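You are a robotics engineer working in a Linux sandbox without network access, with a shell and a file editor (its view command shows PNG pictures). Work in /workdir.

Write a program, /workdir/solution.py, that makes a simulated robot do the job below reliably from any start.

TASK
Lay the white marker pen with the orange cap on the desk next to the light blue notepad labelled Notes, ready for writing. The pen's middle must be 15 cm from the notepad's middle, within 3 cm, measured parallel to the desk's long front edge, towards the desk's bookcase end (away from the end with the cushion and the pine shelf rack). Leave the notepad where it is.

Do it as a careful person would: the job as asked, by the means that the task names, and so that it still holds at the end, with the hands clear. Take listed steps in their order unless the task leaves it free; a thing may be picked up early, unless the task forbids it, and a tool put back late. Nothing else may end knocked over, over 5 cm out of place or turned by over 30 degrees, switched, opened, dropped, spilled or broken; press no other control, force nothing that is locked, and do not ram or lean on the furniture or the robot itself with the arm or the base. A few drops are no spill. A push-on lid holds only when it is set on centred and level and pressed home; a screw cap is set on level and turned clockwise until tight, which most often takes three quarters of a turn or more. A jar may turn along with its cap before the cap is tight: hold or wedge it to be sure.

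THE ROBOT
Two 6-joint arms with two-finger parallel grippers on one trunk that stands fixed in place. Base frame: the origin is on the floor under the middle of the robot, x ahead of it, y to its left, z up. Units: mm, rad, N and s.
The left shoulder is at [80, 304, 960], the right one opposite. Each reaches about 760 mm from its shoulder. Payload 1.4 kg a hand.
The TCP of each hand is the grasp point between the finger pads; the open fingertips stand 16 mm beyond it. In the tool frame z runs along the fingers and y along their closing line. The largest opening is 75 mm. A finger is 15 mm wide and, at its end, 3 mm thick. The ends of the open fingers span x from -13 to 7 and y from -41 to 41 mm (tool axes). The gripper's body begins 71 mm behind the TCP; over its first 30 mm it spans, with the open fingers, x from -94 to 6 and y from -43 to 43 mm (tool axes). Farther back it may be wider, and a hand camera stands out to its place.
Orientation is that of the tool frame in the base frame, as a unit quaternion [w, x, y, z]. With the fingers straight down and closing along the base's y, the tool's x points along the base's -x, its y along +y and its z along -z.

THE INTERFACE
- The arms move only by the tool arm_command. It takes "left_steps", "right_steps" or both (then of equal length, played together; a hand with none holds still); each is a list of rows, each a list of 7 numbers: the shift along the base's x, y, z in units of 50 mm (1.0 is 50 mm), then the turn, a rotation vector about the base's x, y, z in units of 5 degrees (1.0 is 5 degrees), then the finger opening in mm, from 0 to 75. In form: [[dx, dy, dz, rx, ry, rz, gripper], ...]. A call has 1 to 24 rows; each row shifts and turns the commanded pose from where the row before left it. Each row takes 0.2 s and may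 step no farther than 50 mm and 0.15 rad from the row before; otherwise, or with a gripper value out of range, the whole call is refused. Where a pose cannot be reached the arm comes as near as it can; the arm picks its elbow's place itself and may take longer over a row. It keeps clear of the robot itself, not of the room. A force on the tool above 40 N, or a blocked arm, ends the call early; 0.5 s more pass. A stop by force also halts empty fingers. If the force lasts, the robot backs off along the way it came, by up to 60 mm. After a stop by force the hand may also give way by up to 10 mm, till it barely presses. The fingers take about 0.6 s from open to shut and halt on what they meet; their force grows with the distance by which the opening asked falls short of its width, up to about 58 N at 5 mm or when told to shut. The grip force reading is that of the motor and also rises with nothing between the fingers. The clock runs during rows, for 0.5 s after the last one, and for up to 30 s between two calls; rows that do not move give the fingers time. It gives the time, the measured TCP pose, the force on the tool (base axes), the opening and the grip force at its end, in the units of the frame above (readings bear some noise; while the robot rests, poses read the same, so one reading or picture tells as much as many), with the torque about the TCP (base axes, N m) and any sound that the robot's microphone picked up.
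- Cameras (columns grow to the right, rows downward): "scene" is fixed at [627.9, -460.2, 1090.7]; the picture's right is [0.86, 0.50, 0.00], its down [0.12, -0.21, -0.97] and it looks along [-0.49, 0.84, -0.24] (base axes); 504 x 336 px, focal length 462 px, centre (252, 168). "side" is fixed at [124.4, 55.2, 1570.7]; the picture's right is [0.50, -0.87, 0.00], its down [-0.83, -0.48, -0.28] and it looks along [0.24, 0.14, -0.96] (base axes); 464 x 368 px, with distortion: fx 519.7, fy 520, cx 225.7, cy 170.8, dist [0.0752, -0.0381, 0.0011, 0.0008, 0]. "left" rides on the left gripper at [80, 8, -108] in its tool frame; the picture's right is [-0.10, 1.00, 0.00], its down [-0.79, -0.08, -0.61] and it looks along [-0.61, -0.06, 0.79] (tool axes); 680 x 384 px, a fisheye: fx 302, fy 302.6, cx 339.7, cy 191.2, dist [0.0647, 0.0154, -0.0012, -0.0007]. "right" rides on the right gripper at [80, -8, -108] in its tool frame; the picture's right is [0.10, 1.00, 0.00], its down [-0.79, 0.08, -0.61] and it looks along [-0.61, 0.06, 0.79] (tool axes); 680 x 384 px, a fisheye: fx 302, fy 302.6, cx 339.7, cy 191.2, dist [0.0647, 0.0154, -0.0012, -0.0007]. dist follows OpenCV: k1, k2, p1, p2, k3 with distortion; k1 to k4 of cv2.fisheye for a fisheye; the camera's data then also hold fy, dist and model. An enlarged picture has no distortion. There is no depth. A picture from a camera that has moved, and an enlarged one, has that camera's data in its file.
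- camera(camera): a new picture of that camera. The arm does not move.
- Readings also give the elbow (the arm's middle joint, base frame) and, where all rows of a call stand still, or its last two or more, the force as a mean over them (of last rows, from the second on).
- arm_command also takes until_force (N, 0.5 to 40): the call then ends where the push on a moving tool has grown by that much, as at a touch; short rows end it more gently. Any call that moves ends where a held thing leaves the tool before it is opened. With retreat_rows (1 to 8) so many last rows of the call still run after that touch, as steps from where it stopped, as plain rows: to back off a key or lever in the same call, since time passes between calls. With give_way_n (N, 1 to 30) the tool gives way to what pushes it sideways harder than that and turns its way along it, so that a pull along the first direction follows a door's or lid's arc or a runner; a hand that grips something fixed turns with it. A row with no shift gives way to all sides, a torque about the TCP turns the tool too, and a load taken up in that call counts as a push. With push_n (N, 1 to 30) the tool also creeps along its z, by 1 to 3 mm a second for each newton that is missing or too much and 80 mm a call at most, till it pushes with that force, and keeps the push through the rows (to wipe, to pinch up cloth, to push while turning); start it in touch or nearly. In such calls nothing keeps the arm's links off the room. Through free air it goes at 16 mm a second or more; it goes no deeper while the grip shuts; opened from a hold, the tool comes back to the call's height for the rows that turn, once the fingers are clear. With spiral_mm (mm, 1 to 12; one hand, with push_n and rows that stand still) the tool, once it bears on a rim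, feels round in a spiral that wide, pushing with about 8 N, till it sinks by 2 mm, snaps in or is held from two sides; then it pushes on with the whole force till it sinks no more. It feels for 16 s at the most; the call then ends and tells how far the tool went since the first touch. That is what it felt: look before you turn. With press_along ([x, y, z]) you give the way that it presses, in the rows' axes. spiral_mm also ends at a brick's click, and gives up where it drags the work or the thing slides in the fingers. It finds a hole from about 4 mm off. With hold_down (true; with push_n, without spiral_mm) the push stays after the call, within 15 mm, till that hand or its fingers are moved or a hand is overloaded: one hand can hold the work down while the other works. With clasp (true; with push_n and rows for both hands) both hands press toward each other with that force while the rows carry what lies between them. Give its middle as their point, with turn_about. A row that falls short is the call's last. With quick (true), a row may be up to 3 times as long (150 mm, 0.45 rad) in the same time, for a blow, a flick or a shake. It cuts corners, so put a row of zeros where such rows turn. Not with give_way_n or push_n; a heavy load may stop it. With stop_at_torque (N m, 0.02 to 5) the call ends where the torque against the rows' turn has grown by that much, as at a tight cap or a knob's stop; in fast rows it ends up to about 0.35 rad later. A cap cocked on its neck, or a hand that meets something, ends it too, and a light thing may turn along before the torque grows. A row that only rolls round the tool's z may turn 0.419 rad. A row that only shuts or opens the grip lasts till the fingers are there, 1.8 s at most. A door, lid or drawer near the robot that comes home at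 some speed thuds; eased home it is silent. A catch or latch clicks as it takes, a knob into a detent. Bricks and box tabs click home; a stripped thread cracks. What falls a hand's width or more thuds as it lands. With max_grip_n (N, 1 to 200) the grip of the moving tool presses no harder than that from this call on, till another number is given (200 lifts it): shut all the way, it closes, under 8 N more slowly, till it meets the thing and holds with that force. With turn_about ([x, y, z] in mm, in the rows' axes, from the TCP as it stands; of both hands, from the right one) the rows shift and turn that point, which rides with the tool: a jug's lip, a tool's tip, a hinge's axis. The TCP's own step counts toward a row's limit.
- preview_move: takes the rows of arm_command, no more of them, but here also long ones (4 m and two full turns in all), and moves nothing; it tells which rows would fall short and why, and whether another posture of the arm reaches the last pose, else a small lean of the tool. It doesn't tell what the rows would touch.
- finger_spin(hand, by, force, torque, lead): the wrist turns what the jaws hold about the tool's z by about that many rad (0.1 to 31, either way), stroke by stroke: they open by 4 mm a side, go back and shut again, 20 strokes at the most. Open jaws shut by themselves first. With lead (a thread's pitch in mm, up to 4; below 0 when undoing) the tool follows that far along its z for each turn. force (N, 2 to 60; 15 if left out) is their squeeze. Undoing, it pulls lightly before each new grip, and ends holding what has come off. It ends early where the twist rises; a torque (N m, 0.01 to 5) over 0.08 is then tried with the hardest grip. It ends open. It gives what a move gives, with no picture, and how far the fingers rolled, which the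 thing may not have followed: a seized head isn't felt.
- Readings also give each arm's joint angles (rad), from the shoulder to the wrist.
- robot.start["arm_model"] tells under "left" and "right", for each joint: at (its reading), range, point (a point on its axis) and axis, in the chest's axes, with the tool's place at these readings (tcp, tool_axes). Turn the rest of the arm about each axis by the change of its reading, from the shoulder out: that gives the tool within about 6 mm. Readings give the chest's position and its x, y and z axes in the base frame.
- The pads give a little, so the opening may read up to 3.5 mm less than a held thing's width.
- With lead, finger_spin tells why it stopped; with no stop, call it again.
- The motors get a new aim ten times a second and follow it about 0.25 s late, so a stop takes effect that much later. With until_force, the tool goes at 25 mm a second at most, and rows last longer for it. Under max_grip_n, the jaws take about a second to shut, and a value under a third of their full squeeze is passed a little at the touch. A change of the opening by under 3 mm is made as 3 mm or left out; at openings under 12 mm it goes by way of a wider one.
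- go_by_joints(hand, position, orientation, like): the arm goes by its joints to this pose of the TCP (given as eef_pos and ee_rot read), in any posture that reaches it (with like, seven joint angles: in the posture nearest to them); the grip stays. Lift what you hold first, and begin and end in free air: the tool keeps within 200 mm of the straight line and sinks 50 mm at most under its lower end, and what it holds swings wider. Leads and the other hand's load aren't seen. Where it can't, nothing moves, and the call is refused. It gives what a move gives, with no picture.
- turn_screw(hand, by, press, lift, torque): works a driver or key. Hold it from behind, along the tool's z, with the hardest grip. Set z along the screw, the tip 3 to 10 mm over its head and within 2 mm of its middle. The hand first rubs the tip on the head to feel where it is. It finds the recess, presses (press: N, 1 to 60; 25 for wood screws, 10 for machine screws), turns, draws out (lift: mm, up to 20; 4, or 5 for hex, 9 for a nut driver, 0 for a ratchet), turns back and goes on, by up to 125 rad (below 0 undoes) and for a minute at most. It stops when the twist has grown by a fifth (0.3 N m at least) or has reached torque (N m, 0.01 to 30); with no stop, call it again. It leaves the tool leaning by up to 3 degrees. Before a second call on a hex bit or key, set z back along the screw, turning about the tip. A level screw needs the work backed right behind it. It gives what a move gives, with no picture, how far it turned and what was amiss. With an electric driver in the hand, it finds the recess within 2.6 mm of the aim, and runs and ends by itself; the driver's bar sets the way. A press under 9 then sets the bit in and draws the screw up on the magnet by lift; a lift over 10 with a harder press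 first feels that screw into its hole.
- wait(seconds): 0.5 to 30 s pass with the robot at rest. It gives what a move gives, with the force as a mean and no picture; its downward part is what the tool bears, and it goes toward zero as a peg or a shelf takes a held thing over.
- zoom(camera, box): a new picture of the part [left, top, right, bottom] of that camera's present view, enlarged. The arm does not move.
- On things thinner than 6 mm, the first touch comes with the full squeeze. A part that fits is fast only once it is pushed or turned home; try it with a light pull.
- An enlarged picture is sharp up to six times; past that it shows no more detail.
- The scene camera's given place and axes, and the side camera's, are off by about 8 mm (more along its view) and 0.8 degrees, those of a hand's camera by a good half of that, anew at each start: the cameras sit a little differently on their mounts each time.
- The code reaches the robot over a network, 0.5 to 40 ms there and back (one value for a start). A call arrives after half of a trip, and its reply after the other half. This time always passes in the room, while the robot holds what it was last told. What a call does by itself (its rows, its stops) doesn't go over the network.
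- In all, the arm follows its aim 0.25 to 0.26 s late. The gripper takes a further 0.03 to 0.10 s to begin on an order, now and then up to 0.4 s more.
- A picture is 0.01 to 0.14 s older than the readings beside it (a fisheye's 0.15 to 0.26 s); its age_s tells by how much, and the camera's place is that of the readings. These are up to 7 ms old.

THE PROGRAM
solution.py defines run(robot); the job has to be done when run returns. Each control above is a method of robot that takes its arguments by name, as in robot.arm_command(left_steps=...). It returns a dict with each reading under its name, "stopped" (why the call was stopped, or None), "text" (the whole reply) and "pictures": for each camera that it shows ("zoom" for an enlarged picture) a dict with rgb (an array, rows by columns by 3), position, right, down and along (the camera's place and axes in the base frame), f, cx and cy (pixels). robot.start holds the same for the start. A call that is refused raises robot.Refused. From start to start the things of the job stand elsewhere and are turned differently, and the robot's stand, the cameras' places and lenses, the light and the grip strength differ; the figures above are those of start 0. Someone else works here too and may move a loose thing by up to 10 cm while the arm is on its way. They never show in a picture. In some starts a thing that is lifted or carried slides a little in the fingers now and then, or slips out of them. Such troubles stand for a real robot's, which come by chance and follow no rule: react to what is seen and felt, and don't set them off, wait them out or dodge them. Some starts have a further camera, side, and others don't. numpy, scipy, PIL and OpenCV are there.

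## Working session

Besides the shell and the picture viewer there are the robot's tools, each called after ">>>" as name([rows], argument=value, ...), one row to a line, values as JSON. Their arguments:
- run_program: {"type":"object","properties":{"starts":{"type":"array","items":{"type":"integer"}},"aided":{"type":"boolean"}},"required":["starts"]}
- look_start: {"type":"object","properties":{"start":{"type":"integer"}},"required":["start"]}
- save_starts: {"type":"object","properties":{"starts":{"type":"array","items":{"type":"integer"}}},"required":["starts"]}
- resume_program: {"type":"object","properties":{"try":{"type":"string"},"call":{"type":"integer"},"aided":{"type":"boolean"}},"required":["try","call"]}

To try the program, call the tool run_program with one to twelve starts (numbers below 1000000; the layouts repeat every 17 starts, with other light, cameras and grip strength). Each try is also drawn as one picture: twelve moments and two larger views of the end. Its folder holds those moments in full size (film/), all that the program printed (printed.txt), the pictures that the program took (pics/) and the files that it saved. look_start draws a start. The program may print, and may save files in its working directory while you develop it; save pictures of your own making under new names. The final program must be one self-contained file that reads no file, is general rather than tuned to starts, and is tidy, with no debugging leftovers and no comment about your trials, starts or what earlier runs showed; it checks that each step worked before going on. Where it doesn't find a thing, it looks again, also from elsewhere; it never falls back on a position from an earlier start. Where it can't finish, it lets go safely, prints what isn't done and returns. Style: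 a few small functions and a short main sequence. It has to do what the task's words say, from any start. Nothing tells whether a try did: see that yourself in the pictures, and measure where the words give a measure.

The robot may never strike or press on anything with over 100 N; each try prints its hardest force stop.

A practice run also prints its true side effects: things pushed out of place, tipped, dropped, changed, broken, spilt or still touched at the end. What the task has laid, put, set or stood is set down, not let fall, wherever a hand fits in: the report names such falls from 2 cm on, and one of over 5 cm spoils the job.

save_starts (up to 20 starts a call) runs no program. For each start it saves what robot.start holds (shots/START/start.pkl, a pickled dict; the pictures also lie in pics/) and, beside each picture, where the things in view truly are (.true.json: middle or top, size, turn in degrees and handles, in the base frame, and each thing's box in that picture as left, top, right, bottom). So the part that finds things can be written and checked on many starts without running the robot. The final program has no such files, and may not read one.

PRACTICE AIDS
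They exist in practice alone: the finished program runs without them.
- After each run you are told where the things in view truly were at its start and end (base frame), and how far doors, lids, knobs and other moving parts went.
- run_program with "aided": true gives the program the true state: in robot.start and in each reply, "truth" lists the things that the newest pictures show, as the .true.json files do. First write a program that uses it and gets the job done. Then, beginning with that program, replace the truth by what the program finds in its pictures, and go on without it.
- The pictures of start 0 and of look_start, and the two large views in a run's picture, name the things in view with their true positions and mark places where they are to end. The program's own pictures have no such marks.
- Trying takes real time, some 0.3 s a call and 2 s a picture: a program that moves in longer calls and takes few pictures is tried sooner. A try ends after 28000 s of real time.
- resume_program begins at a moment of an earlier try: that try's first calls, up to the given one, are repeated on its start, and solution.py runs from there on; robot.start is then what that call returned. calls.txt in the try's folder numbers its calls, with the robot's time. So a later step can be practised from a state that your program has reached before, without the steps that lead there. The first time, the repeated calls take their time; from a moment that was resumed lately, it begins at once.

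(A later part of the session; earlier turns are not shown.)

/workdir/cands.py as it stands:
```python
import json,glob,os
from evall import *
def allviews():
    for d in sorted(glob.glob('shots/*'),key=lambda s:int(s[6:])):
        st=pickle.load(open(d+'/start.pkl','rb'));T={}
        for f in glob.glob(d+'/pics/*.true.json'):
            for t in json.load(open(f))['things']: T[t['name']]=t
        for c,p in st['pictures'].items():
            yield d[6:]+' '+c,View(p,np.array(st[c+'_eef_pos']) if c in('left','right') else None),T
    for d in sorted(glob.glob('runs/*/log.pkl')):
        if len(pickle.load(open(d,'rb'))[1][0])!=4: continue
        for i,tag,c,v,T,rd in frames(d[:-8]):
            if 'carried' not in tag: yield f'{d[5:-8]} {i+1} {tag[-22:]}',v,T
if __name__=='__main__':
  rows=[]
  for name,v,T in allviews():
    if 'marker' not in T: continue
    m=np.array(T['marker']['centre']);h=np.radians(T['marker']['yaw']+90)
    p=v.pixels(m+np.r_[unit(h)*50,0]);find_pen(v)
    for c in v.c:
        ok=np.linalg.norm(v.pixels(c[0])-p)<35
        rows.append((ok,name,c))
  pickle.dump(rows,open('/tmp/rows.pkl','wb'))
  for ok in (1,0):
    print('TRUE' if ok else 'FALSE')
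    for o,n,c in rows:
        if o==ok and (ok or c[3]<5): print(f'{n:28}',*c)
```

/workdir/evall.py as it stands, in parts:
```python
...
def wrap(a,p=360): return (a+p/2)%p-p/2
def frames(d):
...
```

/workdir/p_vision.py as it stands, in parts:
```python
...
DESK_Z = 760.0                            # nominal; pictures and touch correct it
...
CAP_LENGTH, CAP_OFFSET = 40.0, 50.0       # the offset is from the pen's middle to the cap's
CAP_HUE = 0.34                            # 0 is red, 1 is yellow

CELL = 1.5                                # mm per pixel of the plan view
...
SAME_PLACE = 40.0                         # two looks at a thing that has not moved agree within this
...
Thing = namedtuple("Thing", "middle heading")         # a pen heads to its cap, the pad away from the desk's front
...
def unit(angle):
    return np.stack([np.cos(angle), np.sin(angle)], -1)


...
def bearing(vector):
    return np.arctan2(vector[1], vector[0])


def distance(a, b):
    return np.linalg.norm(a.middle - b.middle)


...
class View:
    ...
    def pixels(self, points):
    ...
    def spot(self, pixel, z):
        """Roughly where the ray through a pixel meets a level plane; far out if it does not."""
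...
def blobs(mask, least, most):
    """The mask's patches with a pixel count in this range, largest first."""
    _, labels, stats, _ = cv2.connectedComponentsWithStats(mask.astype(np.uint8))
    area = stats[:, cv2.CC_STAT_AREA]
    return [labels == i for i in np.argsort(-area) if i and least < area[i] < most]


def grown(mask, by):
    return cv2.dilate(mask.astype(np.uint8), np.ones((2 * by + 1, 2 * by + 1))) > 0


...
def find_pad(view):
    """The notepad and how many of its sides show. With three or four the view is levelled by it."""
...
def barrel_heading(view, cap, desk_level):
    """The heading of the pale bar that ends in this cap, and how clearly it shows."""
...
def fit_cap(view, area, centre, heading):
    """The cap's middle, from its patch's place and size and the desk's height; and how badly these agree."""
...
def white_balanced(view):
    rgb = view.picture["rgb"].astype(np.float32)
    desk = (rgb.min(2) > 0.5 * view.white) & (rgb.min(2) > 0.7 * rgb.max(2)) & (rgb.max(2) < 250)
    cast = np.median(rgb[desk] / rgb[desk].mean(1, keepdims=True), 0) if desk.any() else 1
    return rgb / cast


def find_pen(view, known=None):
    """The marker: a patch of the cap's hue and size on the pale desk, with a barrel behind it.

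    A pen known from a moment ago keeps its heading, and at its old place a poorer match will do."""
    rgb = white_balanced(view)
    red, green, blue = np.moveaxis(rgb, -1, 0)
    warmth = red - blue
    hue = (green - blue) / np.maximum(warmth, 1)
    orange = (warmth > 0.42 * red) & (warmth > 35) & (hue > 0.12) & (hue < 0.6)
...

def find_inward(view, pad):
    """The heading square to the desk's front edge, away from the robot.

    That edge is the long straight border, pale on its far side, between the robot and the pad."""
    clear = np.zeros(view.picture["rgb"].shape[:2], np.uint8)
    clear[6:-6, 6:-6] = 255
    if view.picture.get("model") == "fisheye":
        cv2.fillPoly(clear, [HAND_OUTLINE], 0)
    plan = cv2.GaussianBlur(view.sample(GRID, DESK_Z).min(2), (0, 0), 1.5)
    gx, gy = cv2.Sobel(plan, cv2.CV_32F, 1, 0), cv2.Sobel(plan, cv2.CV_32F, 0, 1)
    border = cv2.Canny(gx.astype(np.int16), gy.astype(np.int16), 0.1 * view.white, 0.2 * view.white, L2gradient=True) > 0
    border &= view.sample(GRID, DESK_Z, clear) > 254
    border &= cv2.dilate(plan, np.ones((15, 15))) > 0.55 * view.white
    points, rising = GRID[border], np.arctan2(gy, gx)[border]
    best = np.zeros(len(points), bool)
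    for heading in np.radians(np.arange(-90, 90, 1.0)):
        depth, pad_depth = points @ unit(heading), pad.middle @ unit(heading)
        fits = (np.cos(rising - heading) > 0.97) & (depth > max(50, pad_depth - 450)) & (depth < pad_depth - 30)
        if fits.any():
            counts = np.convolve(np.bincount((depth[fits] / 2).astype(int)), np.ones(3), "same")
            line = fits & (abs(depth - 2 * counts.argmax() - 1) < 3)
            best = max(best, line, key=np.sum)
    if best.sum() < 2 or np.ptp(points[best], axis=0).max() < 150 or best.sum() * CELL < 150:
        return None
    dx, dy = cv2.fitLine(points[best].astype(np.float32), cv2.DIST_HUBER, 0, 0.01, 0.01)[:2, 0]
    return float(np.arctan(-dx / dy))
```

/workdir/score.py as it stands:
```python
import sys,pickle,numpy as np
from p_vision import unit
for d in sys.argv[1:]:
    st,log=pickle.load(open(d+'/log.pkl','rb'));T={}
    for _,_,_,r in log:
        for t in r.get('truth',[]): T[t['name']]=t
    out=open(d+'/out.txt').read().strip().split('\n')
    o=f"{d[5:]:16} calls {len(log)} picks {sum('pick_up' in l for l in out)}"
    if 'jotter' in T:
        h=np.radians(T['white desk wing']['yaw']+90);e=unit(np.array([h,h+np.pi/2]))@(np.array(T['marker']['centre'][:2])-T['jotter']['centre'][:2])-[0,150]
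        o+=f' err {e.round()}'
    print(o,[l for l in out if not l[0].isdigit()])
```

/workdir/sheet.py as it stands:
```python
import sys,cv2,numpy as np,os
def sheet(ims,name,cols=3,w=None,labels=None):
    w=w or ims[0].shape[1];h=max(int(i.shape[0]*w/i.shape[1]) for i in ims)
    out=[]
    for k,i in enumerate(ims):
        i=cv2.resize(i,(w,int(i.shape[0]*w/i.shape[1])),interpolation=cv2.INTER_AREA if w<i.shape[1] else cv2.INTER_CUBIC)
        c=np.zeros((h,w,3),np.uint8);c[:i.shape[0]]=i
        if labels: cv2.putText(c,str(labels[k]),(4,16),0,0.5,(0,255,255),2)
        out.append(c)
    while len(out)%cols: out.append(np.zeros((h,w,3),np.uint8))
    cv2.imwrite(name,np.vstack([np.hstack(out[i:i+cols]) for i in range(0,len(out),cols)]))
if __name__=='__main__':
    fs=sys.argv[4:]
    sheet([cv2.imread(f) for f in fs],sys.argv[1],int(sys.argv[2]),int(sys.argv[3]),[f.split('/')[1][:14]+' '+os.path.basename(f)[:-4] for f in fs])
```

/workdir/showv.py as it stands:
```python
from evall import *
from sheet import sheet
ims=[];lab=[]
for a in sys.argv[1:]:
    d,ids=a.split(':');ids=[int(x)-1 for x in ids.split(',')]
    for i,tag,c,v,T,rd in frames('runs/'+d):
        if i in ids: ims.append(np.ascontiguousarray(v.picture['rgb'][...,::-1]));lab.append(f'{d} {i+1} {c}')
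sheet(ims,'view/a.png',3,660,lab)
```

>>> run_program(starts=[34,38,44,45], aided=true)

```text
start 34: the program ran to its end; ended at 159 s after 133 calls; force stops 0; side effects: marker was let fall 3 cm into its place; picture: runs/012_start34/film.png
truly, at the start (base frame, mm): marker middle [349.0, 178.0, 768.0], turned -45.0 degrees; white desk wing top [707.0, 71.0, 760.0], turned -45.0 degrees; blunt pencil middle [309.0, 377.0, 764.0], turned 46.0 degrees; blunt pencil middle [323.0, 391.0, 764.0], turned 46.0 degrees; blunt pencil middle [337.0, 405.0, 764.0], turned 46.0 degrees; adder equals key middle [484.0, 421.0, 795.0], slid to -0.0 (shut 0.0, open 3.0); adder plus key middle [505.0, 399.0, 795.0], slid to -0.0 (shut 0.0, open 3.0); adder zero key middle [463.0, 442.0, 795.0], slid to -0.0 (shut 0.0, open 3.0); letter scale switch middle [557.0, 321.0, 793.0], slid to 0.0 (shut 0.0, open 14.0); adder clear key middle [441.0, 463.0, 795.0], slid to -0.0 (shut 0.0, open 3.0); adder three key middle [505.0, 442.0, 801.0], slid to -0.0 (shut 0.0, open 3.0); adder minus key middle [526.0, 421.0, 801.0], slid to -0.0 (shut 0.0, open 3.0); adder two key middle [484.0, 463.0, 801.0], slid to -0.0 (shut 0.0, open 3.0); adder one key middle [463.0, 484.0, 801.0], slid to -0.0 (shut 0.0, open 3.0); adder six key middle [526.0, 463.0, 807.0], slid to -0.0 (shut 0.0, open 3.0); adder times key middle [547.0, 442.0, 807.0], slid to -0.0 (shut 0.0, open 3.0)
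truly, at the end (base frame, mm): marker middle [414.0, 129.0, 768.0], turned 2.0 degrees; white desk wing top [707.0, 71.0, 760.0], turned -45.0 degrees; blunt pencil middle [309.0, 377.0, 764.0], turned 46.0 degrees; blunt pencil middle [323.0, 391.0, 764.0], turned 46.0 degrees; blunt pencil middle [337.0, 405.0, 764.0], turned 46.0 degrees; adder clear key middle [441.0, 463.0, 795.0], slid to -0.0 (shut 0.0, open 3.0); adder zero key middle [463.0, 442.0, 795.0], slid to -0.0 (shut 0.0, open 3.0); adder equals key middle [484.0, 421.0, 795.0], slid to -0.0 (shut 0.0, open 3.0); adder plus key middle [505.0, 399.0, 795.0], slid to -0.0 (shut 0.0, open 3.0); adder one key middle [463.0, 484.0, 801.0], slid to -0.0 (shut 0.0, open 3.0); adder two key middle [484.0, 463.0, 801.0], slid to -0.0 (shut 0.0, open 3.0); adder three key middle [505.0, 442.0, 801.0], slid to -0.0 (shut 0.0, open 3.0); adder minus key middle [526.0, 421.0, 801.0], slid to -0.0 (shut 0.0, open 3.0); adder four key middle [484.0, 505.0, 807.0], slid to -0.0 (shut 0.0, open 3.0); adder five key middle [505.0, 484.0, 807.0], slid to -0.0 (shut 0.0, open 3.0); adder six key middle [526.0, 463.0, 807.0], slid to -0.0 (shut 0.0, open 3.0)
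truly, parts that move: adder equals key slides from 0 (shut) to 3 (open) mm: -0 at the start, -0 to -0 on the way, -0 at the end; adder plus key slides from 0 (shut) to 3 (open) mm: -0 at the start, -0 to -0 on the way, -0 at the end; adder zero key slides from 0 (shut) to 3 (open) mm: -0 at the start, -0 to -0 on the way, -0 at the end; letter scale switch slides from 0 (shut) to 14 (open) mm: 0 at the start, 0 to 0 on the way, 0 at the end; adder clear key slides from 0 (shut) to 3 (open) mm: -0 at the start, -0 to -0 on the way, -0 at the end; adder three key slides from 0 (shut) to 3 (open) mm: -0 at the start, -0 to -0 on the way, -0 at the end; adder minus key slides from 0 (shut) to 3 (open) mm: -0 at the start, -0 to -0 on the way, -0 at the end; adder two key slides from 0 (shut) to 3 (open) mm: -0 at the start, -0 to -0 on the way, -0 at the end

start 38: the program ran to its end; ended at 158 s after 138 calls; force stops 0; side effects: none; picture: runs/012_start38/film.png
truly, at the start (base frame, mm): marker middle [423.0, 127.0, 768.0], turned -45.0 degrees; white desk wing top [742.0, 35.0, 760.0], turned -45.0 degrees; blunt pencil middle [344.0, 342.0, 764.0], turned 46.0 degrees; blunt pencil middle [359.0, 356.0, 764.0], turned 46.0 degrees; blunt pencil middle [373.0, 370.0, 764.0], turned 45.0 degrees; letter scale switch middle [592.0, 285.0, 793.0], slid to 0.0 (shut 0.0, open 14.0); adder plus key middle [541.0, 364.0, 795.0], slid to -0.0 (shut 0.0, open 3.0); adder equals key middle [519.0, 385.0, 795.0], slid to -0.0 (shut 0.0, open 3.0); adder zero key middle [498.0, 406.0, 795.0], slid to -0.0 (shut 0.0, open 3.0); desk stamp drawer middle [477.0, 146.0, 650.0], slid to 0.0 (shut 0.0, open 360.0); adder clear key middle [477.0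, 427.0, 795.0], slid to -0.0 (shut 0.0, open 3.0); adder minus key middle [562.0, 385.0, 801.0], slid to -0.0 (shut 0.0, open 3.0); adder three key middle [541.0, 406.0, 801.0], slid to -0.0 (shut 0.0, open 3.0); adder two key middle [519.0, 427.0, 801.0], slid to -0.0 (shut 0.0, open 3.0); adder one key middle [498.0, 449.0, 801.0], slid to -0.0 (shut 0.0, open 3.0); adder times key middle [583.0, 406.0, 807.0], slid to -0.0 (shut 0.0, open 3.0)
truly, at the end (base frame, mm): marker middle [648.0, -185.0, 768.0], turned -45.0 degrees; white desk wing top [742.0, 35.0, 760.0], turned -45.0 degrees; blunt pencil middle [344.0, 342.0, 764.0], turned 46.0 degrees; blunt pencil middle [359.0, 356.0, 764.0], turned 46.0 degrees; blunt pencil middle [373.0, 370.0, 764.0], turned 45.0 degrees; adder clear key middle [477.0, 427.0, 795.0], slid to -0.0 (shut 0.0, open 3.0); adder zero key middle [498.0, 406.0, 795.0], slid to -0.0 (shut 0.0, open 3.0); adder equals key middle [519.0, 385.0, 795.0], slid to -0.0 (shut 0.0, open 3.0); adder one key middle [498.0, 449.0, 801.0], slid to -0.0 (shut 0.0, open 3.0); adder two key middle [519.0, 427.0, 801.0], slid to -0.0 (shut 0.0, open 3.0); adder plus key middle [541.0, 364.0, 795.0], slid to -0.0 (shut 0.0, open 3.0); adder three key middle [541.0, 406.0, 801.0], slid to -0.0 (shut 0.0, open 3.0); adder four key middle [519.0, 470.0, 807.0], slid to -0.0 (shut 0.0, open 3.0); adder five key middle [541.0, 449.0, 807.0], slid to -0.0 (shut 0.0, open 3.0); adder minus key middle [562.0, 385.0, 801.0], slid to -0.0 (shut 0.0, open 3.0); adder six key middle [562.0, 427.0, 807.0], slid to -0.0 (shut 0.0, open 3.0)
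truly, parts that move: letter scale switch slides from 0 (shut) to 14 (open) mm: 0 at the start, 0 to 0 on the way, 0 at the end; adder plus key slides from 0 (shut) to 3 (open) mm: -0 at the start, -0 to -0 on the way, -0 at the end; adder equals key slides from 0 (shut) to 3 (open) mm: -0 at the start, -0 to -0 on the way, -0 at the end; adder zero key slides from 0 (shut) to 3 (open) mm: -0 at the start, -0 to -0 on the way, -0 at the end; desk stamp drawer slides from 0 (shut) to 360 (open) mm: 0 at the start, 0 to 0 on the way, 0 at the end; adder clear key slides from 0 (shut) to 3 (open) mm: -0 at the start, -0 to -0 on the way, -0 at the end; adder minus key slides from 0 (shut) to 3 (open) mm: -0 at the start, -0 to -0 on the way, -0 at the end; adder three key slides from 0 (shut) to 3 (open) mm: -0 at the start, -0 to -0 on the way, -0 at the end

start 44: the program ran to its end; ended at 102 s after 103 calls; force stops 0; side effects: none; picture: runs/012_start44/film.png
truly, at the start (base frame, mm): marker middle [410.0, 66.0, 768.0], turned -90.0 degrees; white desk wing top [650.0, 0.0, 760.0], turned -90.0 degrees; jotter middle [522.0, -238.0, 764.0], turned -90.0 degrees; desk stamp drawer middle [541.0, 266.0, 650.0], slid to 0.0 (shut 0.0, open 360.0)
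truly, at the end (base frame, mm): marker middle [525.0, -85.0, 768.0], turned -90.0 degrees; white desk wing top [650.0, 0.0, 760.0], turned -90.0 degrees; jotter middle [522.0, -238.0, 764.0], turned -90.0 degrees; blunt pencil middle [585.0, 498.0, 764.0], turned 1.0 degrees; desk card drawer middle [541.0, -386.0, 650.0], slid to 0.0 (shut 0.0, open 360.0); blunt pencil middle [605.0, 498.0, 764.0], turned 1.0 degrees; desk stamp drawer middle [541.0, 266.0, 650.0], slid to 0.0 (shut 0.0, open 360.0); blunt pencil middle [625.0, 498.0, 764.0], turned 0.0 degrees; ink pad middle [630.0, -518.0, 767.0], turned -90.0 degrees
truly, parts that move: desk stamp drawer slides from 0 (shut) to 360 (open) mm: 0 at the start, 0 to 0 on the way, 0 at the end; desk card drawer slides from 0 (shut) to 360 (open) mm: 0 at the start, 0 to 0 on the way, 0 at the end; tare key slides from 0 (shut) to 3 (open) mm: -0 at the start, -0 to -0 on the way, -0 at the end; letter scale switch slides from 0 (shut) to 14 (open) mm: 0 at the start, 0 to 0 on the way, 0 at the end; hole punch lever turns from 0 (shut) to 20 (open) degrees: -0 at the start, -0 to -0 on the way, -0 at the end; adder plus key slides from 0 (shut) to 3 (open) mm: -0 at the start, -0 to -0 on the way, -0 at the end; adder minus key slides from 0 (shut) to 3 (open) mm: -0 at the start, -0 to -0 on the way, -0 at the end; adder equals key slides from 0 (shut) to 3 (open) mm: -0 at the start, -0 to -0 on the way, -0 at the end

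start 45: the program ran to its end; ended at 156 s after 144 calls; force stops 0; side effects: none; picture: runs/012_start45/film.png
truly, at the start (base frame, mm): marker middle [462.0, 233.0, 768.0], turned -45.0 degrees; white desk wing top [742.0, 36.0, 760.0], turned -45.0 degrees; blunt pencil middle [344.0, 342.0, 764.0], turned 46.0 degrees; blunt pencil middle [358.0, 356.0, 764.0], turned 46.0 degrees; blunt pencil middle [373.0, 370.0, 764.0], turned 46.0 degrees; adder zero key middle [498.0, 406.0, 795.0], slid to -0.0 (shut 0.0, open 3.0); adder clear key middle [477.0, 428.0, 795.0], slid to -0.0 (shut 0.0, open 3.0); adder equals key middle [519.0, 385.0, 795.0], slid to -0.0 (shut 0.0, open 3.0); adder plus key middle [540.0, 364.0, 795.0], slid to -0.0 (shut 0.0, open 3.0); jotter middle [583.0, -84.0, 764.0], turned -45.0 degrees; adder two key middle [519.0, 428.0, 801.0], slid to -0.0 (shut 0.0, open 3.0); adder one key middle [498.0, 449.0, 801.0], slid to -0.0 (shut 0.0, open 3.0); adder three key middle [540.0, 406.0, 801.0], slid to -0.0 (shut 0.0, open 3.0); letter scale switch middle [592.0, 286.0, 793.0], slid to 0.0 (shut 0.0, open 14.0); adder minus key middle [562.0, 385.0, 801.0], slid to -0.0 (shut 0.0, open 3.0); adder five key middle [540.0, 449.0, 807.0], slid to -0.0 (shut 0.0, open 3.0)
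truly, at the end (base frame, mm): marker middle [484.0, 17.0, 768.0], turned -45.0 degrees; white desk wing top [742.0, 36.0, 760.0], turned -45.0 degrees; blunt pencil middle [344.0, 342.0, 764.0], turned 46.0 degrees; blunt pencil middle [358.0, 356.0, 764.0], turned 46.0 degrees; blunt pencil middle [373.0, 370.0, 764.0], turned 46.0 degrees; adder clear key middle [477.0, 428.0, 795.0], slid to -0.0 (shut 0.0, open 3.0); adder zero key middle [498.0, 406.0, 795.0], slid to -0.0 (shut 0.0, open 3.0); adder one key middle [498.0, 449.0, 801.0], slid to -0.0 (shut 0.0, open 3.0); adder equals key middle [519.0, 385.0, 795.0], slid to -0.0 (shut 0.0, open 3.0); adder two key middle [519.0, 428.0, 801.0], slid to -0.0 (shut 0.0, open 3.0); adder plus key middle [540.0, 364.0, 795.0], slid to -0.0 (shut 0.0, open 3.0); adder three key middle [540.0, 406.0, 801.0], slid to -0.0 (shut 0.0, open 3.0); adder four key middle [519.0, 470.0, 807.0], slid to -0.0 (shut 0.0, open 3.0); adder five key middle [540.0, 449.0, 807.0], slid to -0.0 (shut 0.0, open 3.0); adder minus key middle [562.0, 385.0, 801.0], slid to -0.0 (shut 0.0, open 3.0); adder six key middle [562.0, 428.0, 807.0], slid to -0.0 (shut 0.0, open 3.0)
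truly, parts that move: adder zero key slides from 0 (shut) to 3 (open) mm: -0 at the start, -0 to -0 on the way, -0 at the end; adder clear key slides from 0 (shut) to 3 (open) mm: -0 at the start, -0 to -0 on the way, -0 at the end; adder equals key slides from 0 (shut) to 3 (open) mm: -0 at the start, -0 to -0 on the way, -0 at the end; adder plus key slides from 0 (shut) to 3 (open) mm: -0 at the start, -0 to -0 on the way, -0 at the end; adder two key slides from 0 (shut) to 3 (open) mm: -0 at the start, -0 to -0 on the way, -0 at the end; adder one key slides from 0 (shut) to 3 (open) mm: -0 at the start, -0 to -0 on the way, -0 at the end; adder three key slides from 0 (shut) to 3 (open) mm: -0 at the start, -0 to -0 on the way, -0 at the end; letter scale switch slides from 0 (shut) to 14 (open) mm: 0 at the start, 0 to 0 on the way, 0 at the end
```

```bash
cd /workdir && python score.py runs/012*; cat runs/012_start34/out.txt | grep -v 'find_pad'; echo; grep -v 'find_p' runs/012_start38/out.txt
```

```text
012_start34      calls 133 picks 2 err [ 6. 64.] ['PRELUDE [357. 207.] -45.0', 'DROPPED', 'Looking again: the pen slipped out.', 'Looking again: the pen was not under the hand.', 'Looking again: the pen was not under the hand.', 'Looking again: the pen was not under the hand.', 'Looking again: the pen was not under the hand.', 'Looking again: the pen was not under the hand.', 'Looking again: the pen was not under the hand.', 'Not done: the pen is not in its place beside the notepad; it lies 62 mm off.']
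012_start38      calls 138 picks 3 err [4. 1.] ['PRELUDE [432. 145.] -10.0', 'Looking again: the pen was not under the hand.', 'Looking again: the pen was not under the hand.', 'Looking again: the pen was no longer between the fingers.', 'DROPPED', 'Looking again: the pen slipped out.', 'The pen lies beside the notepad.']
012_start44      calls 103 picks 3 err [3. 3.] ['PRELUDE [431.  72.] -10.0', 'DROPPED', 'Looking again: the pen slipped out.', 'The pen lies beside the notepad.']
012_start45      calls 144 picks 4 err [ 1. -9.] ['PRELUDE [495. 245.] -45.0', 'DROPPED', 'Looking again: the pen slipped out.', 'The pen lies beside the notepad.']
7 find_pen None
10 find_pen None
13 find_pen (334,182,48)
13 survey (555,-16,47) (334,182,48) m[349.0, 178.0, 768.0]45.0 j[561.0, -26.0, 764.0]45.0
PRELUDE [357. 207.] -45.0
13 plan_carry [left 0 0 0] 1.00
17 find_pen (344,169,44)
17 plan_carry [left 0 0 0] 1.00
20 find_pen (346,176,44)
20 sight (346,176,44) m[349.0, 178.0, 768.0]45.0 j[561.0, -26.0, 764.0]45.0
28 find_pen (352,183,44)
28 sight (352,183,44) m[349.0, 178.0, 768.0]45.0 j[561.0, -26.0, 764.0]45.0
30 pick_up [left 0 0 -4] 1.20
48 find_pen None
51 find_pen None
54 find_pen (357,210,321)
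54 survey (555,-16,47) (357,210,321) m[373.0, 208.0, 768.0]-44.0 j[561.0, -26.0, 764.0]45.0
54 plan_carry [left 0 0 0] 1.00
58 find_pen (373,197,315)
58 plan_carry [left 0 0 0] 1.00
61 find_pen (373,202,315)
61 sight (373,202,315) m[373.0, 208.0, 768.0]-44.0 j[561.0, -26.0, 764.0]45.0
70 find_pen (374,205,315)
70 sight (374,205,315) m[373.0, 208.0, 768.0]-44.0 j[561.0, -26.0, 764.0]45.0
72 pick_up [left 0 0 -4] -1.40
DROPPED
Looking again: the pen slipped out.
84 find_pen (403,135,7)
84 survey (556,-12,47) (403,135,7) m[414.0, 129.0, 768.0]92.0 j[561.0, -26.0, 764.0]45.0
84 plan_carry [left 0 0 0] 1.00
88 find_pen None
Looking again: the pen was not under the hand.
92 find_pen (403,133,7)
92 survey (556,-13,48) (403,133,7) m[414.0, 129.0, 768.0]92.0 j[561.0, -26.0, 764.0]45.0
92 plan_carry [left 0 0 0] 1.00
96 find_pen None
Looking again: the pen was not under the hand.
100 find_pen (403,134,7)
100 survey (556,-13,48) (403,134,7) m[414.0, 129.0, 768.0]92.0 j[561.0, -26.0, 764.0]45.0
100 plan_carry [left 0 0 0] 1.00
104 find_pen None
Looking again: the pen was not under the hand.
108 find_pen (403,134,7)
108 survey (556,-13,48) (403,134,7) m[414.0, 129.0, 768.0]92.0 j[561.0, -26.0, 764.0]45.0
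108 plan_carry [left 0 0 0] 1.00
112 find_pen None
Looking again: the pen was not under the hand.
116 find_pen (403,137,6)
116 survey (556,-12,47) (403,137,6) m[414.0, 129.0, 768.0]92.0 j[561.0, -26.0, 764.0]45.0
116 plan_carry [left 0 0 0] 1.00
120 find_pen None
Looking again: the pen was not under the hand.
124 find_pen (403,134,7)
124 survey (556,-13,48) (403,134,7) m[414.0, 129.0, 768.0]92.0 j[561.0, -26.0, 764.0]45.0
124 plan_carry [left 0 0 0] 1.00
128 find_pen None
Looking again: the pen was not under the hand.
132 find_pen (403,135,7)
132 survey (556,-13,48) (403,135,7) m[414.0, 129.0, 768.0]92.0 j[561.0, -26.0, 764.0]45.0
Not done: the pen is not in its place beside the notepad; it lies 62 mm off.

7 survey (754,-289,47) (409,119,53) m[423.0, 127.0, 768.0]45.0 j[752.0, -294.0, 764.0]45.0
PRELUDE [432. 145.] -10.0
7 plan_carry [left 0 0 0] 1.00
11 plan_carry [left 0 0 0] 1.00
14 sight (427,126,40) m[423.0, 127.0, 768.0]45.0
23 sight (426,127,40) m[423.0, 127.0, 768.0]45.0
25 pick_up [left 0 0 -1] 0.30
45 survey (754,-289,47) (424,114,354) m[439.0, 111.0, 768.0]-6.0 j[752.0, -294.0, 764.0]45.0
45 plan_carry [right 0 35 0] 1.00
Looking again: the pen was not under the hand.
51 survey (755,-286,47) (422,117,354) m[439.0, 111.0, 768.0]-6.0 j[752.0, -294.0, 764.0]45.0
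51 plan_carry [right 0 35 0] 1.00
Looking again: the pen was not under the hand.
57 survey (753,-284,46) (421,150,351) m[439.0, 111.0, 768.0]-6.0 j[752.0, -294.0, 764.0]45.0
57 plan_carry [right 0 40 0] 1.00
60 plan_carry [right 0 35 0] 1.00
63 sight (452,118,354) m[439.0, 111.0, 768.0]-6.0
71 sight (503,120,354) m[439.0, 111.0, 768.0]-6.0
Looking again: the pen was no longer between the fingers.
76 survey (756,-288,48) (424,96,358) m[439.0, 111.0, 768.0]-6.0 j[752.0, -294.0, 764.0]45.0
76 plan_carry [right 0 35 0] 1.00
79 plan_carry [right 0 40 0] 1.00
83 sight (494,110,356) m[439.0, 111.0, 768.0]-6.0
91 sight (488,121,356) m[439.0, 111.0, 768.0]-6.0
93 pick_up [right 0 40 -2] 11.14
DROPPED
Looking again: the pen slipped out.
105 survey (754,-287,48) (503,-73,29) m[510.0, -66.0, 768.0]20.0 j[752.0, -294.0, 764.0]45.0
105 plan_carry [right 0 35 0] 1.00
108 plan_carry [right 0 35 0] 1.00
111 sight (522,-56,24) m[510.0, -66.0, 768.0]20.0
118 sight (555,-40,24) m[510.0, -66.0, 768.0]20.0
120 pick_up [right 0 35 -5] 8.91
137 survey (755,-285,47) (646,-177,48) m[648.0, -185.0, 768.0]45.0 j[752.0, -294.0, 764.0]45.0
The pen lies beside the notepad.
```

```bash
cd /workdir && python showv.py 012_start34:84,88,48 012_start38:45,48,60,63,71,79
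```

```text
(no output)
```

View /workdir/view/a.png

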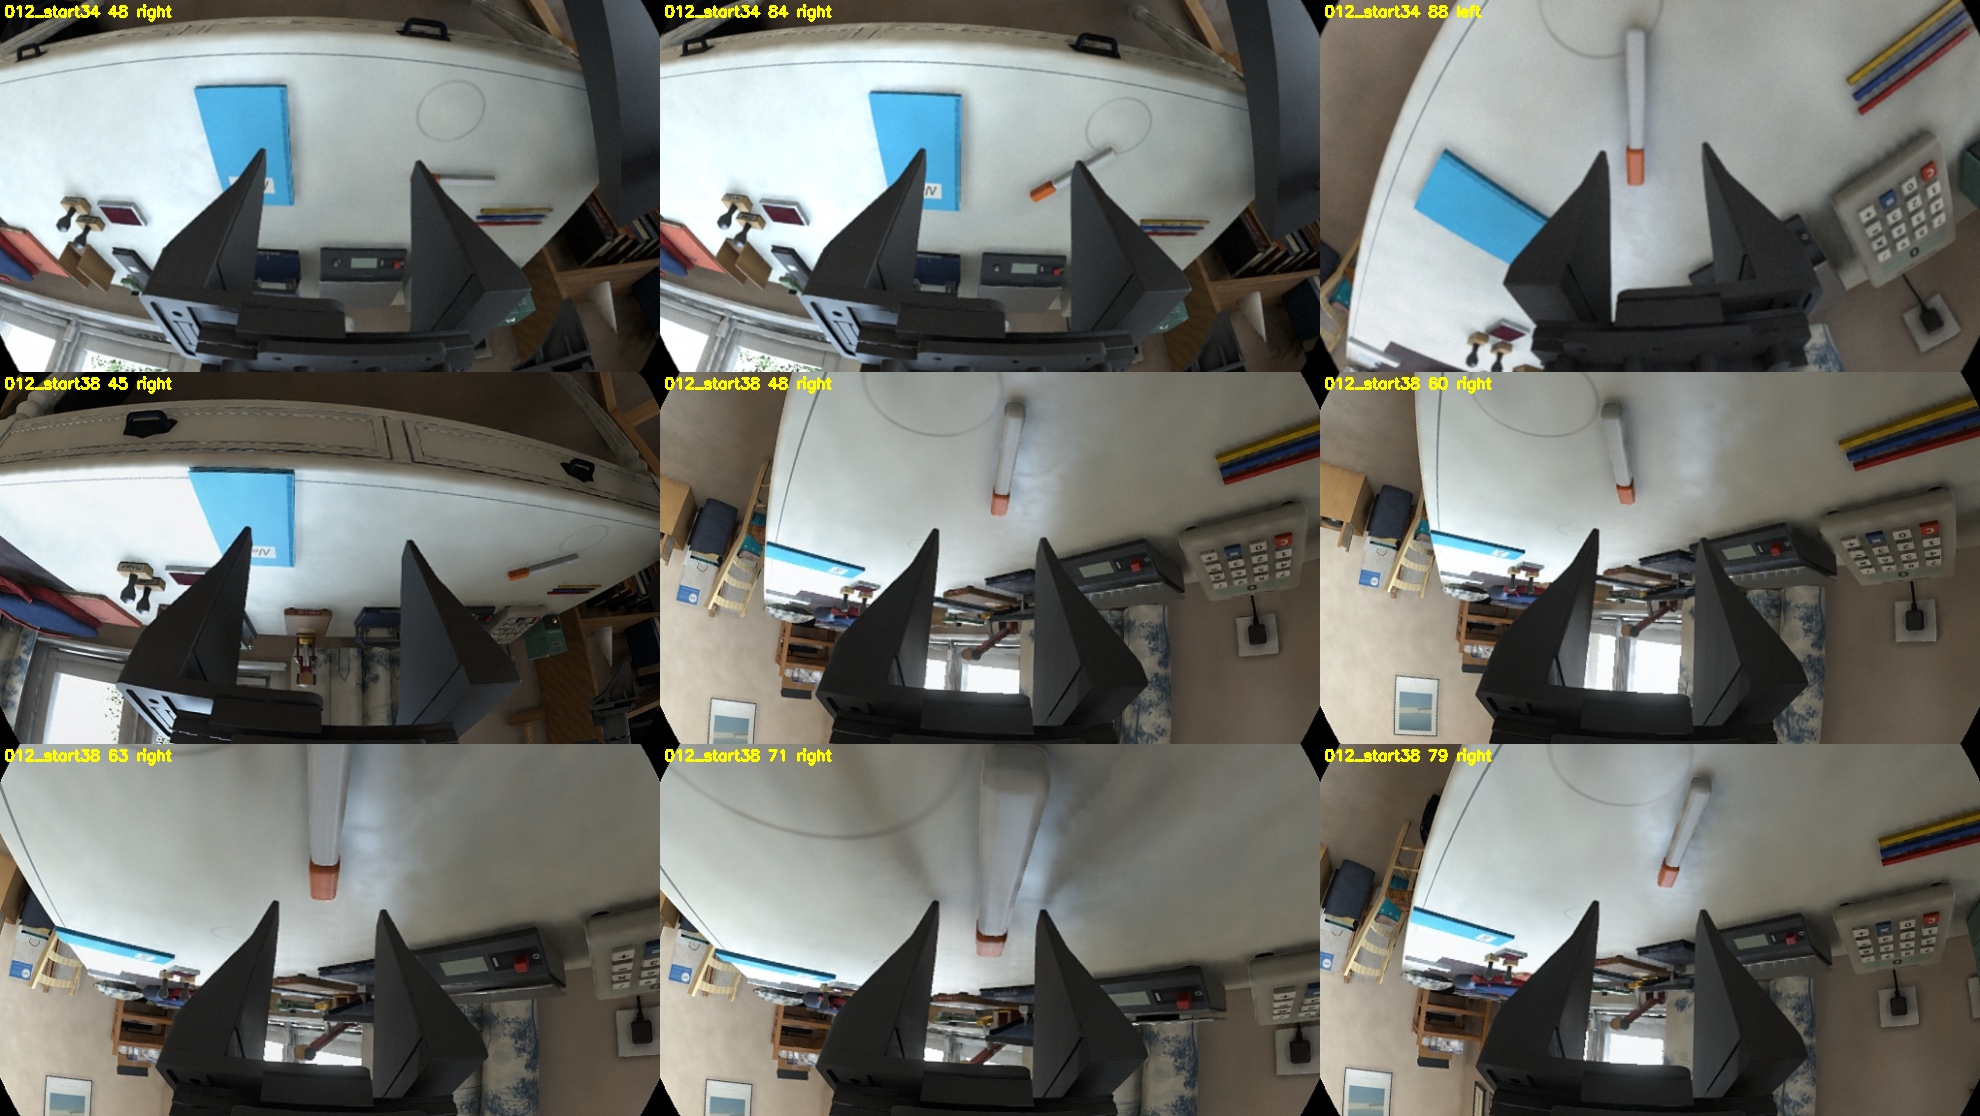

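```bash
cd /workdir && cat > why.py <<'E'
from evall import *
import p_vision as P
from sheet import sheet
ims=[];lab=[]
for a in sys.argv[1:]:
    d,ids=a.split(':');ids=[int(x)-1 for x in ids.split(',')]
    for i,tag,c,view,T,rd in frames('runs/'+d):
        if i not in ids: continue
        rgb=white_balanced(view);red,green,blue=np.moveaxis(rgb,-1,0);warmth=red-blue;hue=(green-blue)/np.maximum(warmth,1)
        orange=(warmth>0.42*red)&(warmth>35)&(hue>0.12)&(hue<0.6)
        pale=(rgb.min(2)>0.25*view.white)&(rgb.min(2)>0.65*rgb.max(2))
        m=np.array(T['marker']['centre']);p=view.pixels(m)
        b=min(blobs(orange,10,8000),key=lambda b:np.linalg.norm(np.argwhere(b).mean(0)[::-1]-p)-np.sqrt(b.sum())*3)
        around=grown(b,7)&~grown(b,3)
        patch=grown(b,3)&(warmth>(np.median(warmth[b])+np.median(warmth[around]))/2);centre=np.argwhere(patch).mean(0)[::-1]
        h=bearing(view.spot(centre,DESK_Z)-view.origin);cap,mis=fit_cap(view,patch.sum(),centre,h)
        for _ in range(2):
            h,con=barrel_heading(view,cap,np.median(rgb.min(2)[around]));cap,mis=fit_cap(view,patch.sum(),centre,h)
        print(d,i+1,'blob',b.sum(),'patch',patch.sum(),'rgb',np.median(rgb[b],0),f'hue {np.median(hue[b]):.2f} pale {pale[around].mean():.2f} con {con:.2f} mis {mis:.2f} z {cap[2]:.0f}',cap[:2]-50*unit(h),m[:2],f'{np.degrees(h):.0f}')
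        x,y=centre.astype(int);im=view.picture['rgb'][...,::-1].copy();im2=im.copy();im2[patch]=(0,255,0);im2[b&patch]=(255,0,0)
        ims.append(np.hstack([cv2.resize(k[max(0,y-35):y+35,x-30:x+30],None,fx=4,fy=4,interpolation=0) for k in(im,im2)]));lab.append(f'{d[4:]} {i+1}')
sheet(ims,'view/a.png',4,400,lab)
E
python why.py 012_start34:88,58 012_start38:48,60,63,71,79,108
```

```text
012_start34 58 blob 585 patch 594 rgb [182. 101.  65.] hue 0.30 pale 1.00 con 1.76 mis 0.66 z 761 [373. 197.] [373. 208.] 315
012_start34 88 blob 565 patch 667 rgb [179. 108.  88.] hue 0.23 pale 1.00 con 1.50 mis 0.51 z 763 [409. 120.] [414. 129.] 2
012_start38 48 blob 140 patch 255 rgb [139.  82.  64.] hue 0.25 pale 0.99 con 1.10 mis 0.93 z 756 [477. 122.] [439. 111.] 356
012_start38 60 blob 161 patch 255 rgb [140.  81.  64.] hue 0.25 pale 0.94 con 1.41 mis 0.25 z 765 [467. 118.] [439. 111.] 354
012_start38 63 blob 552 patch 791 rgb [131.  80.  66.] hue 0.24 pale 0.86 con 1.44 mis 0.16 z 770 [452. 117.] [439. 111.] 356
012_start38 71 blob 179 patch 305 rgb [79. 42. 27.] hue 0.29 pale 1.00 con 1.13 mis 0.58 z 761 [497. 117.] [439. 111.] 357
012_start38 79 blob 163 patch 286 rgb [131.  75.  53.] hue 0.27 pale 1.00 con 1.76 mis 0.76 z 758 [475. 126.] [439. 111.] 356
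012_start38 108 blob 209 patch 379 rgb [135.  78.  53.] hue 0.28 pale 1.00 con 1.62 mis 0.78 z 779 [518. -59.] [510. -66.] 24
```

View /workdir/view/a.png

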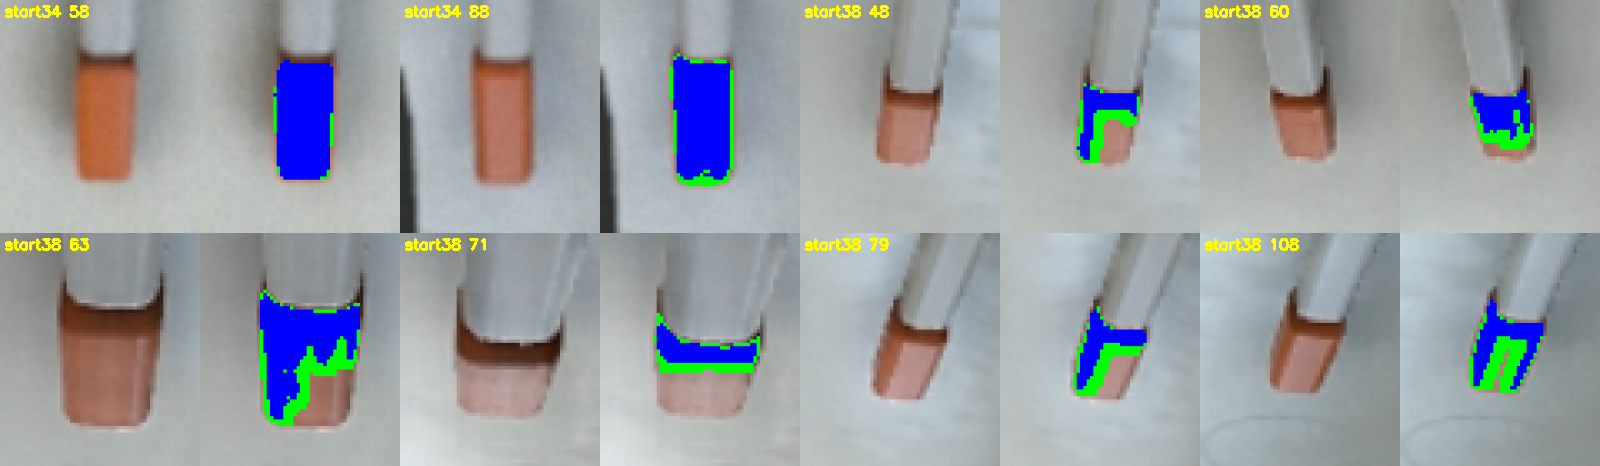

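```bash
cd /workdir && cat > stats.py <<'E'
from cands import *
from multiprocessing import Pool
def job(a):
    name,view,T=a;rows=[]
    rgb=white_balanced(view);red,green,blue=np.moveaxis(rgb,-1,0);warmth=red-blue;hue=(green-blue)/np.maximum(warmth,1)
    orange=(warmth>0.42*red)&(warmth>35)&(hue>0.12)&(hue<0.6)
    pale=(rgb.min(2)>0.25*view.white)&(rgb.min(2)>0.65*rgb.max(2))
    m=np.array(T['marker']['centre']);p=view.pixels(m)
    for b in blobs(orange,25,8000):
        around=grown(b,7)&~grown(b,3)
        if pale[around].mean()<0.5: continue
        sat=warmth[b]/red[b];pure=sat>=np.percentile(sat,70)
        c=np.argwhere(b).mean(0)[::-1];s=view.spot(c,768)
        ring=min(np.linalg.norm(view.pixels(m+np.r_[50*unit(h),0])-c) for h in np.radians([T['marker']['yaw']+90,T['marker']['yaw']]))
        rows.append((ring<30,name,b.sum(),np.median(hue[b]),np.median(hue[b][pure]),pale[around].mean(),s[:2],np.median(sat[pure])))
    return rows
if __name__=='__main__':
    V=[a for a in allviews() if 'marker' in a[2] and a[0][:3] not in('004','005') and 'lay_down' not in a[0]]
    rows=[r for rs in Pool(2).map(job,V,20) for r in rs];pickle.dump(rows,open('/tmp/st.pkl','wb'))
    for ok in(1,0):
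        R=np.array([r[2:6] for r in rows if r[0]==ok]);print(ok,len(R))
        for j in(1,2): print(np.histogram(R[:,j],np.arange(.12,.61,.02))[0])
    print((np.arange(.12,.61,.02)*100).round())
    for r in rows:
        if r[0] and not .28<r[4]<.40 : print(*[f'{x:.2f}' if isinstance(x,(float,np.floating)) else x for x in r])
E
time python stats.py
```

```text
1 402
[  0   0   0   0   0  10   7  11  63  97 138  69   5   2   0   0   0   0   0   0   0   0   0   0]
[  0   0   0   0   0   1   2  10  13  55 133 132  48   8   0   0   0   0   0   0   0   0   0   0]
0 1373
[ 44  85  54  53   6   4   1  10   9   9  11   8  15  29  57 127 154 252 189  76  69  51  50  10]
[ 37  88  66  47  20  13   8   8  11  17  19  10   8  19  52 110 159 212 197  84  74  37  50  27]
[12. 14. 16. 18. 20. 22. 24. 26. 28. 30. 32. 34. 36. 38. 40. 42. 44. 46. 48. 50. 52. 54. 56. 58. 60.]
True 1 right 48 0.23 0.25 0.98 [569.  -1.] 0.54
True 15 side 82 0.26 0.27 1.00 [661. -10.] 0.59
True 006_start7 26 bottom 123 0.26 0.28 0.61 [678. -16.] 0.66
True 009_start15 1 ough_pads>search_views 81 0.26 0.27 1.00 [661. -10.] 0.59
True 009_start15 11 en>close_in>sight>view 49 0.22 0.23 0.77 [749.  -3.] 0.57
True 009_start15 81 pen>pick_up>sight>view 744 0.26 0.27 1.00 [ 658. -139.] 0.63
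True 010_start32 8 rch_views>look_at>view 147 0.24 0.25 1.00 [628.  33.] 0.57
True 012_start34 88 move_pen>close_in>view 565 0.23 0.27 1.00 [458. 121.] 0.61
True 012_start34 96 move_pen>close_in>view 570 0.23 0.28 1.00 [458. 121.] 0.60
True 012_start34 104 move_pen>close_in>view 574 0.23 0.27 1.00 [458. 122.] 0.60
True 012_start34 112 move_pen>close_in>view 585 0.24 0.28 1.00 [458. 121.] 0.61
True 012_start34 120 move_pen>close_in>view 561 0.23 0.27 1.00 [458. 122.] 0.61
True 012_start34 128 move_pen>close_in>view 579 0.23 0.27 1.00 [458. 122.] 0.60
real	0m28.370s
user	0m47.562s
sys	0m1.170s
```

```bash
cd /workdir && cp p_vision.py old_vision.py && python - <<'E'
s=open('p_vision.py').read()
a=s.index('def find_pen(');b=s.index('def find_inward(')
new='''def orange_patches(view):
    """For each orange patch: its pixel count and centre, the desk's brightness round it, and how unlike a cap it looks."""
    rgb = white_balanced(view)
    red, green, blue = np.moveaxis(rgb, -1, 0)
    purity, redness = 1 - blue / (red + 1), red - green
    hue = (green - blue) / np.maximum(red - blue, 1)
    orange = (purity > 0.42) & (red - blue > 35) & (hue > 0.12) & (hue < 0.6)
    pale = (rgb.min(2) > 0.25 * view.white) & (rgb.min(2) > 0.65 * rgb.max(2))
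    sheen = ~grown((redness < 0.12 * red) | (hue > 0.6), 1)          # a shiny face of the cap looks pink
    for blob in blobs(orange, 25, 8000):
        purest = purity[blob] >= np.percentile(purity[blob], 70)
        around = grown(blob, 7) & ~grown(blob, 3)
        doubt = ((np.median(hue[blob][purest]) - CAP_HUE) / 0.04) ** 2 + ((1 - pale[around].mean()) / 0.15) ** 2
        if doubt < 3 * MOST_DOUBT:
            patch = grown(blob, 3) & (redness > (np.median(redness[blob]) + np.median(redness[around])) / 2)
            patch |= grown(blob, int(1.5 * blob.sum() ** 0.5)) & sheen
            patch = next((part for part in blobs(patch, 0, np.inf) if part[blob].any()), blob)
            yield patch.sum(), np.argwhere(patch).mean(0)[::-1], np.median(rgb.min(2)[around]), doubt


def find_pen(view, expected=None, heading_known=False):
    """The marker: a patch of the cap's hue and size on the pale desk, with a barrel behind it.

    Where it is expected, a poorer match will do."""
    best, least_doubt = None, MOST_DOUBT
    for area, centre, desk_level, doubt in orange_patches(view):
        heading = expected.heading if expected else bearing(view.spot(centre, DESK_Z) - view.origin)
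        cap, misfit = fit_cap(view, area, centre, heading)
        if not heading_known:
            for _ in range(2):
                heading, contrast = barrel_heading(view, cap, desk_level)
                cap, misfit = fit_cap(view, area, centre, heading)
            doubt += (max(0, 0.8 - contrast) / 0.15) ** 2
        pen = Thing(cap[:2] - unit(heading) * CAP_OFFSET, heading)
        doubt = (doubt + misfit ** 2) / (3 if expected and distance(pen, expected) < SAME_PLACE else 1)
        if doubt < least_doubt:
            best, least_doubt = pen, doubt
    return best


'''
s=s[:a]+new+s[b:]
s=s.replace("CAP_HUE = 0.34                            # 0 is red, 1 is yellow\n","CAP_HUE = 0.33                            # 0 is red, 1 is yellow\nMOST_DOUBT = 6.0                          # a patch that scores higher is not the cap\n")
open('p_vision.py','w').write(s)
E
cat > cmp.py <<'E'
from cands import *
import old_vision as O, p_vision as N
from multiprocessing import Pool
def job(a):
    name,v,T=a
    m=np.array(T['marker']['centre']);h=np.radians(T['marker']['yaw']+90)
    if name.startswith('012_start34') and int(name.split()[1])>80: h=np.radians(2)
    kind='low' if any(x in name for x in('low','bottom','sight')) else 'hover' if any(x in name for x in('hover','close_in')) else 'over' if 'overview' in name or 'look_at' in name else 'far'
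    if kind=='over': N.find_pad(v)
    t=Thing(m[:2],h)
    o=O.find_pen(v,t if kind=='low' else None);n=N.find_pen(v,t if kind in('low','hover') else None,kind=='low')
    e=lambda p:np.r_[unit(np.array([h,h+np.pi/2]))@(p.middle-m[:2]),wrap(np.degrees(p.heading-h))] if p else np.full(3,np.nan)
    return kind,name,e(o),e(n)
if __name__=='__main__':
    V=[a for a in allviews() if 'marker' in a[2] and a[0][:3] not in('004','005') and 'lay_down' not in a[0] and a[2]['marker']['centre'][2]<775]
    R=Pool(2).map(job,V,10)
    for k in('far','over','hover','low'):
        for j in(2,3):
            E=np.array([r[j] for r in R if r[0]==k]);ok=~np.isnan(E[:,0])
            print(k,'old' if j==2 else 'new',ok.sum(),'of',len(E),'median',np.median(E[ok],0),'rms',np.sqrt((E[ok]**2).mean(0)),'max',abs(E[ok]).max(0))
    for k,name,o,n in R:
        lim=70 if k=='far' else 28
        if np.isnan(n[0])>np.isnan(o[0]) or np.linalg.norm(n[:2])>lim or abs(n[2])>11 or (np.isnan(n[0]) and k in('low','hover')): print(k,name[:16],o,n)
E
time python cmp.py
```

```text
far old 148 of 185 median [0. 3. 0.] rms [13. 18.  4.] max [58. 67. 20.]
far new 149 of 185 median [-0.  2.  0.] rms [12. 15.  4.] max [51. 53. 20.]
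over old 105 of 130 median [ 1. -0.  2.] rms [16. 15. 11.] max [98. 58. 98.]
over new 106 of 130 median [ 1. -0.  1.] rms [16. 15. 11.] max [98. 58. 98.]
hover old 32 of 40 median [9. 4. 0.] rms [14. 12.  3.] max [34. 26.  4.]
hover new 40 of 40 median [ 3.  2. -0.] rms [ 8. 11.  3.] max [16. 26.  4.]
low old 103 of 106 median [8. 1. 0.] rms [18. 10.  0.] max [89. 24.  0.]
low new 105 of 106 median [1. 1. 0.] rms [22. 25.  0.] max [195. 237.   0.]
far 9 side [  6.  18. -20.] [  5.  19. -20.]
far 006_start10 6 pa [-17.  -4.  14.] [-20.  -8.  14.]
low 006_start10 17 l [nan nan nan] [ 195. -237.    0.]
over 006_start10 52 o [-4.  7. 12.] [-4.  6. 12.]
far 008_start9 1 oug [  6.  18. -20.] [  4.  19. -20.]
over 009_start15 5 su [  5. -34.  -2.] [  5. -34.  -2.]
low 009_start15 11 e [ 89. -20.   0.] [ 76. -17.   0.]
over 009_start15 15 s [  1. -33.  -6.] [  1. -33.  -6.]
low 009_start15 29 p [nan nan nan] [nan nan nan]
over 009_start15 100  [-14. -25.  -4.] [-15. -25.  -4.]
over 010_start21 91 r [-39.   1. -12.] [-39.   1. -12.]
over 010_start32 8 rc [nan nan nan] [15. 26.  3.]
over 010_start32 12 r [ 30. -40.  -8.] [ 22. -39.  -8.]
over 010_start32 16 r [30. -1. -3.] [30. -0. -3.]
over 010_start32 20 s [ 42. -27.   8.] [ 41. -27.   8.]
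over 010_start32 52 s [ 23. -18.  -3.] [ 23. -18.  -3.]
over 012_start38 57 s [-22.  37.  -3.] [-22.  35.  -3.]
low 012_start38 91 p [52. 17.  0.] [30. 13.  0.]
over 012_start45 50 s [ 98. -57.  98.] [ 98. -57.  98.]
over 012_start45 79 s [ 22. -58.  40.] [ 22. -58.  40.]
real	3m2.642s
user	5m35.558s
sys	0m20.693s
```

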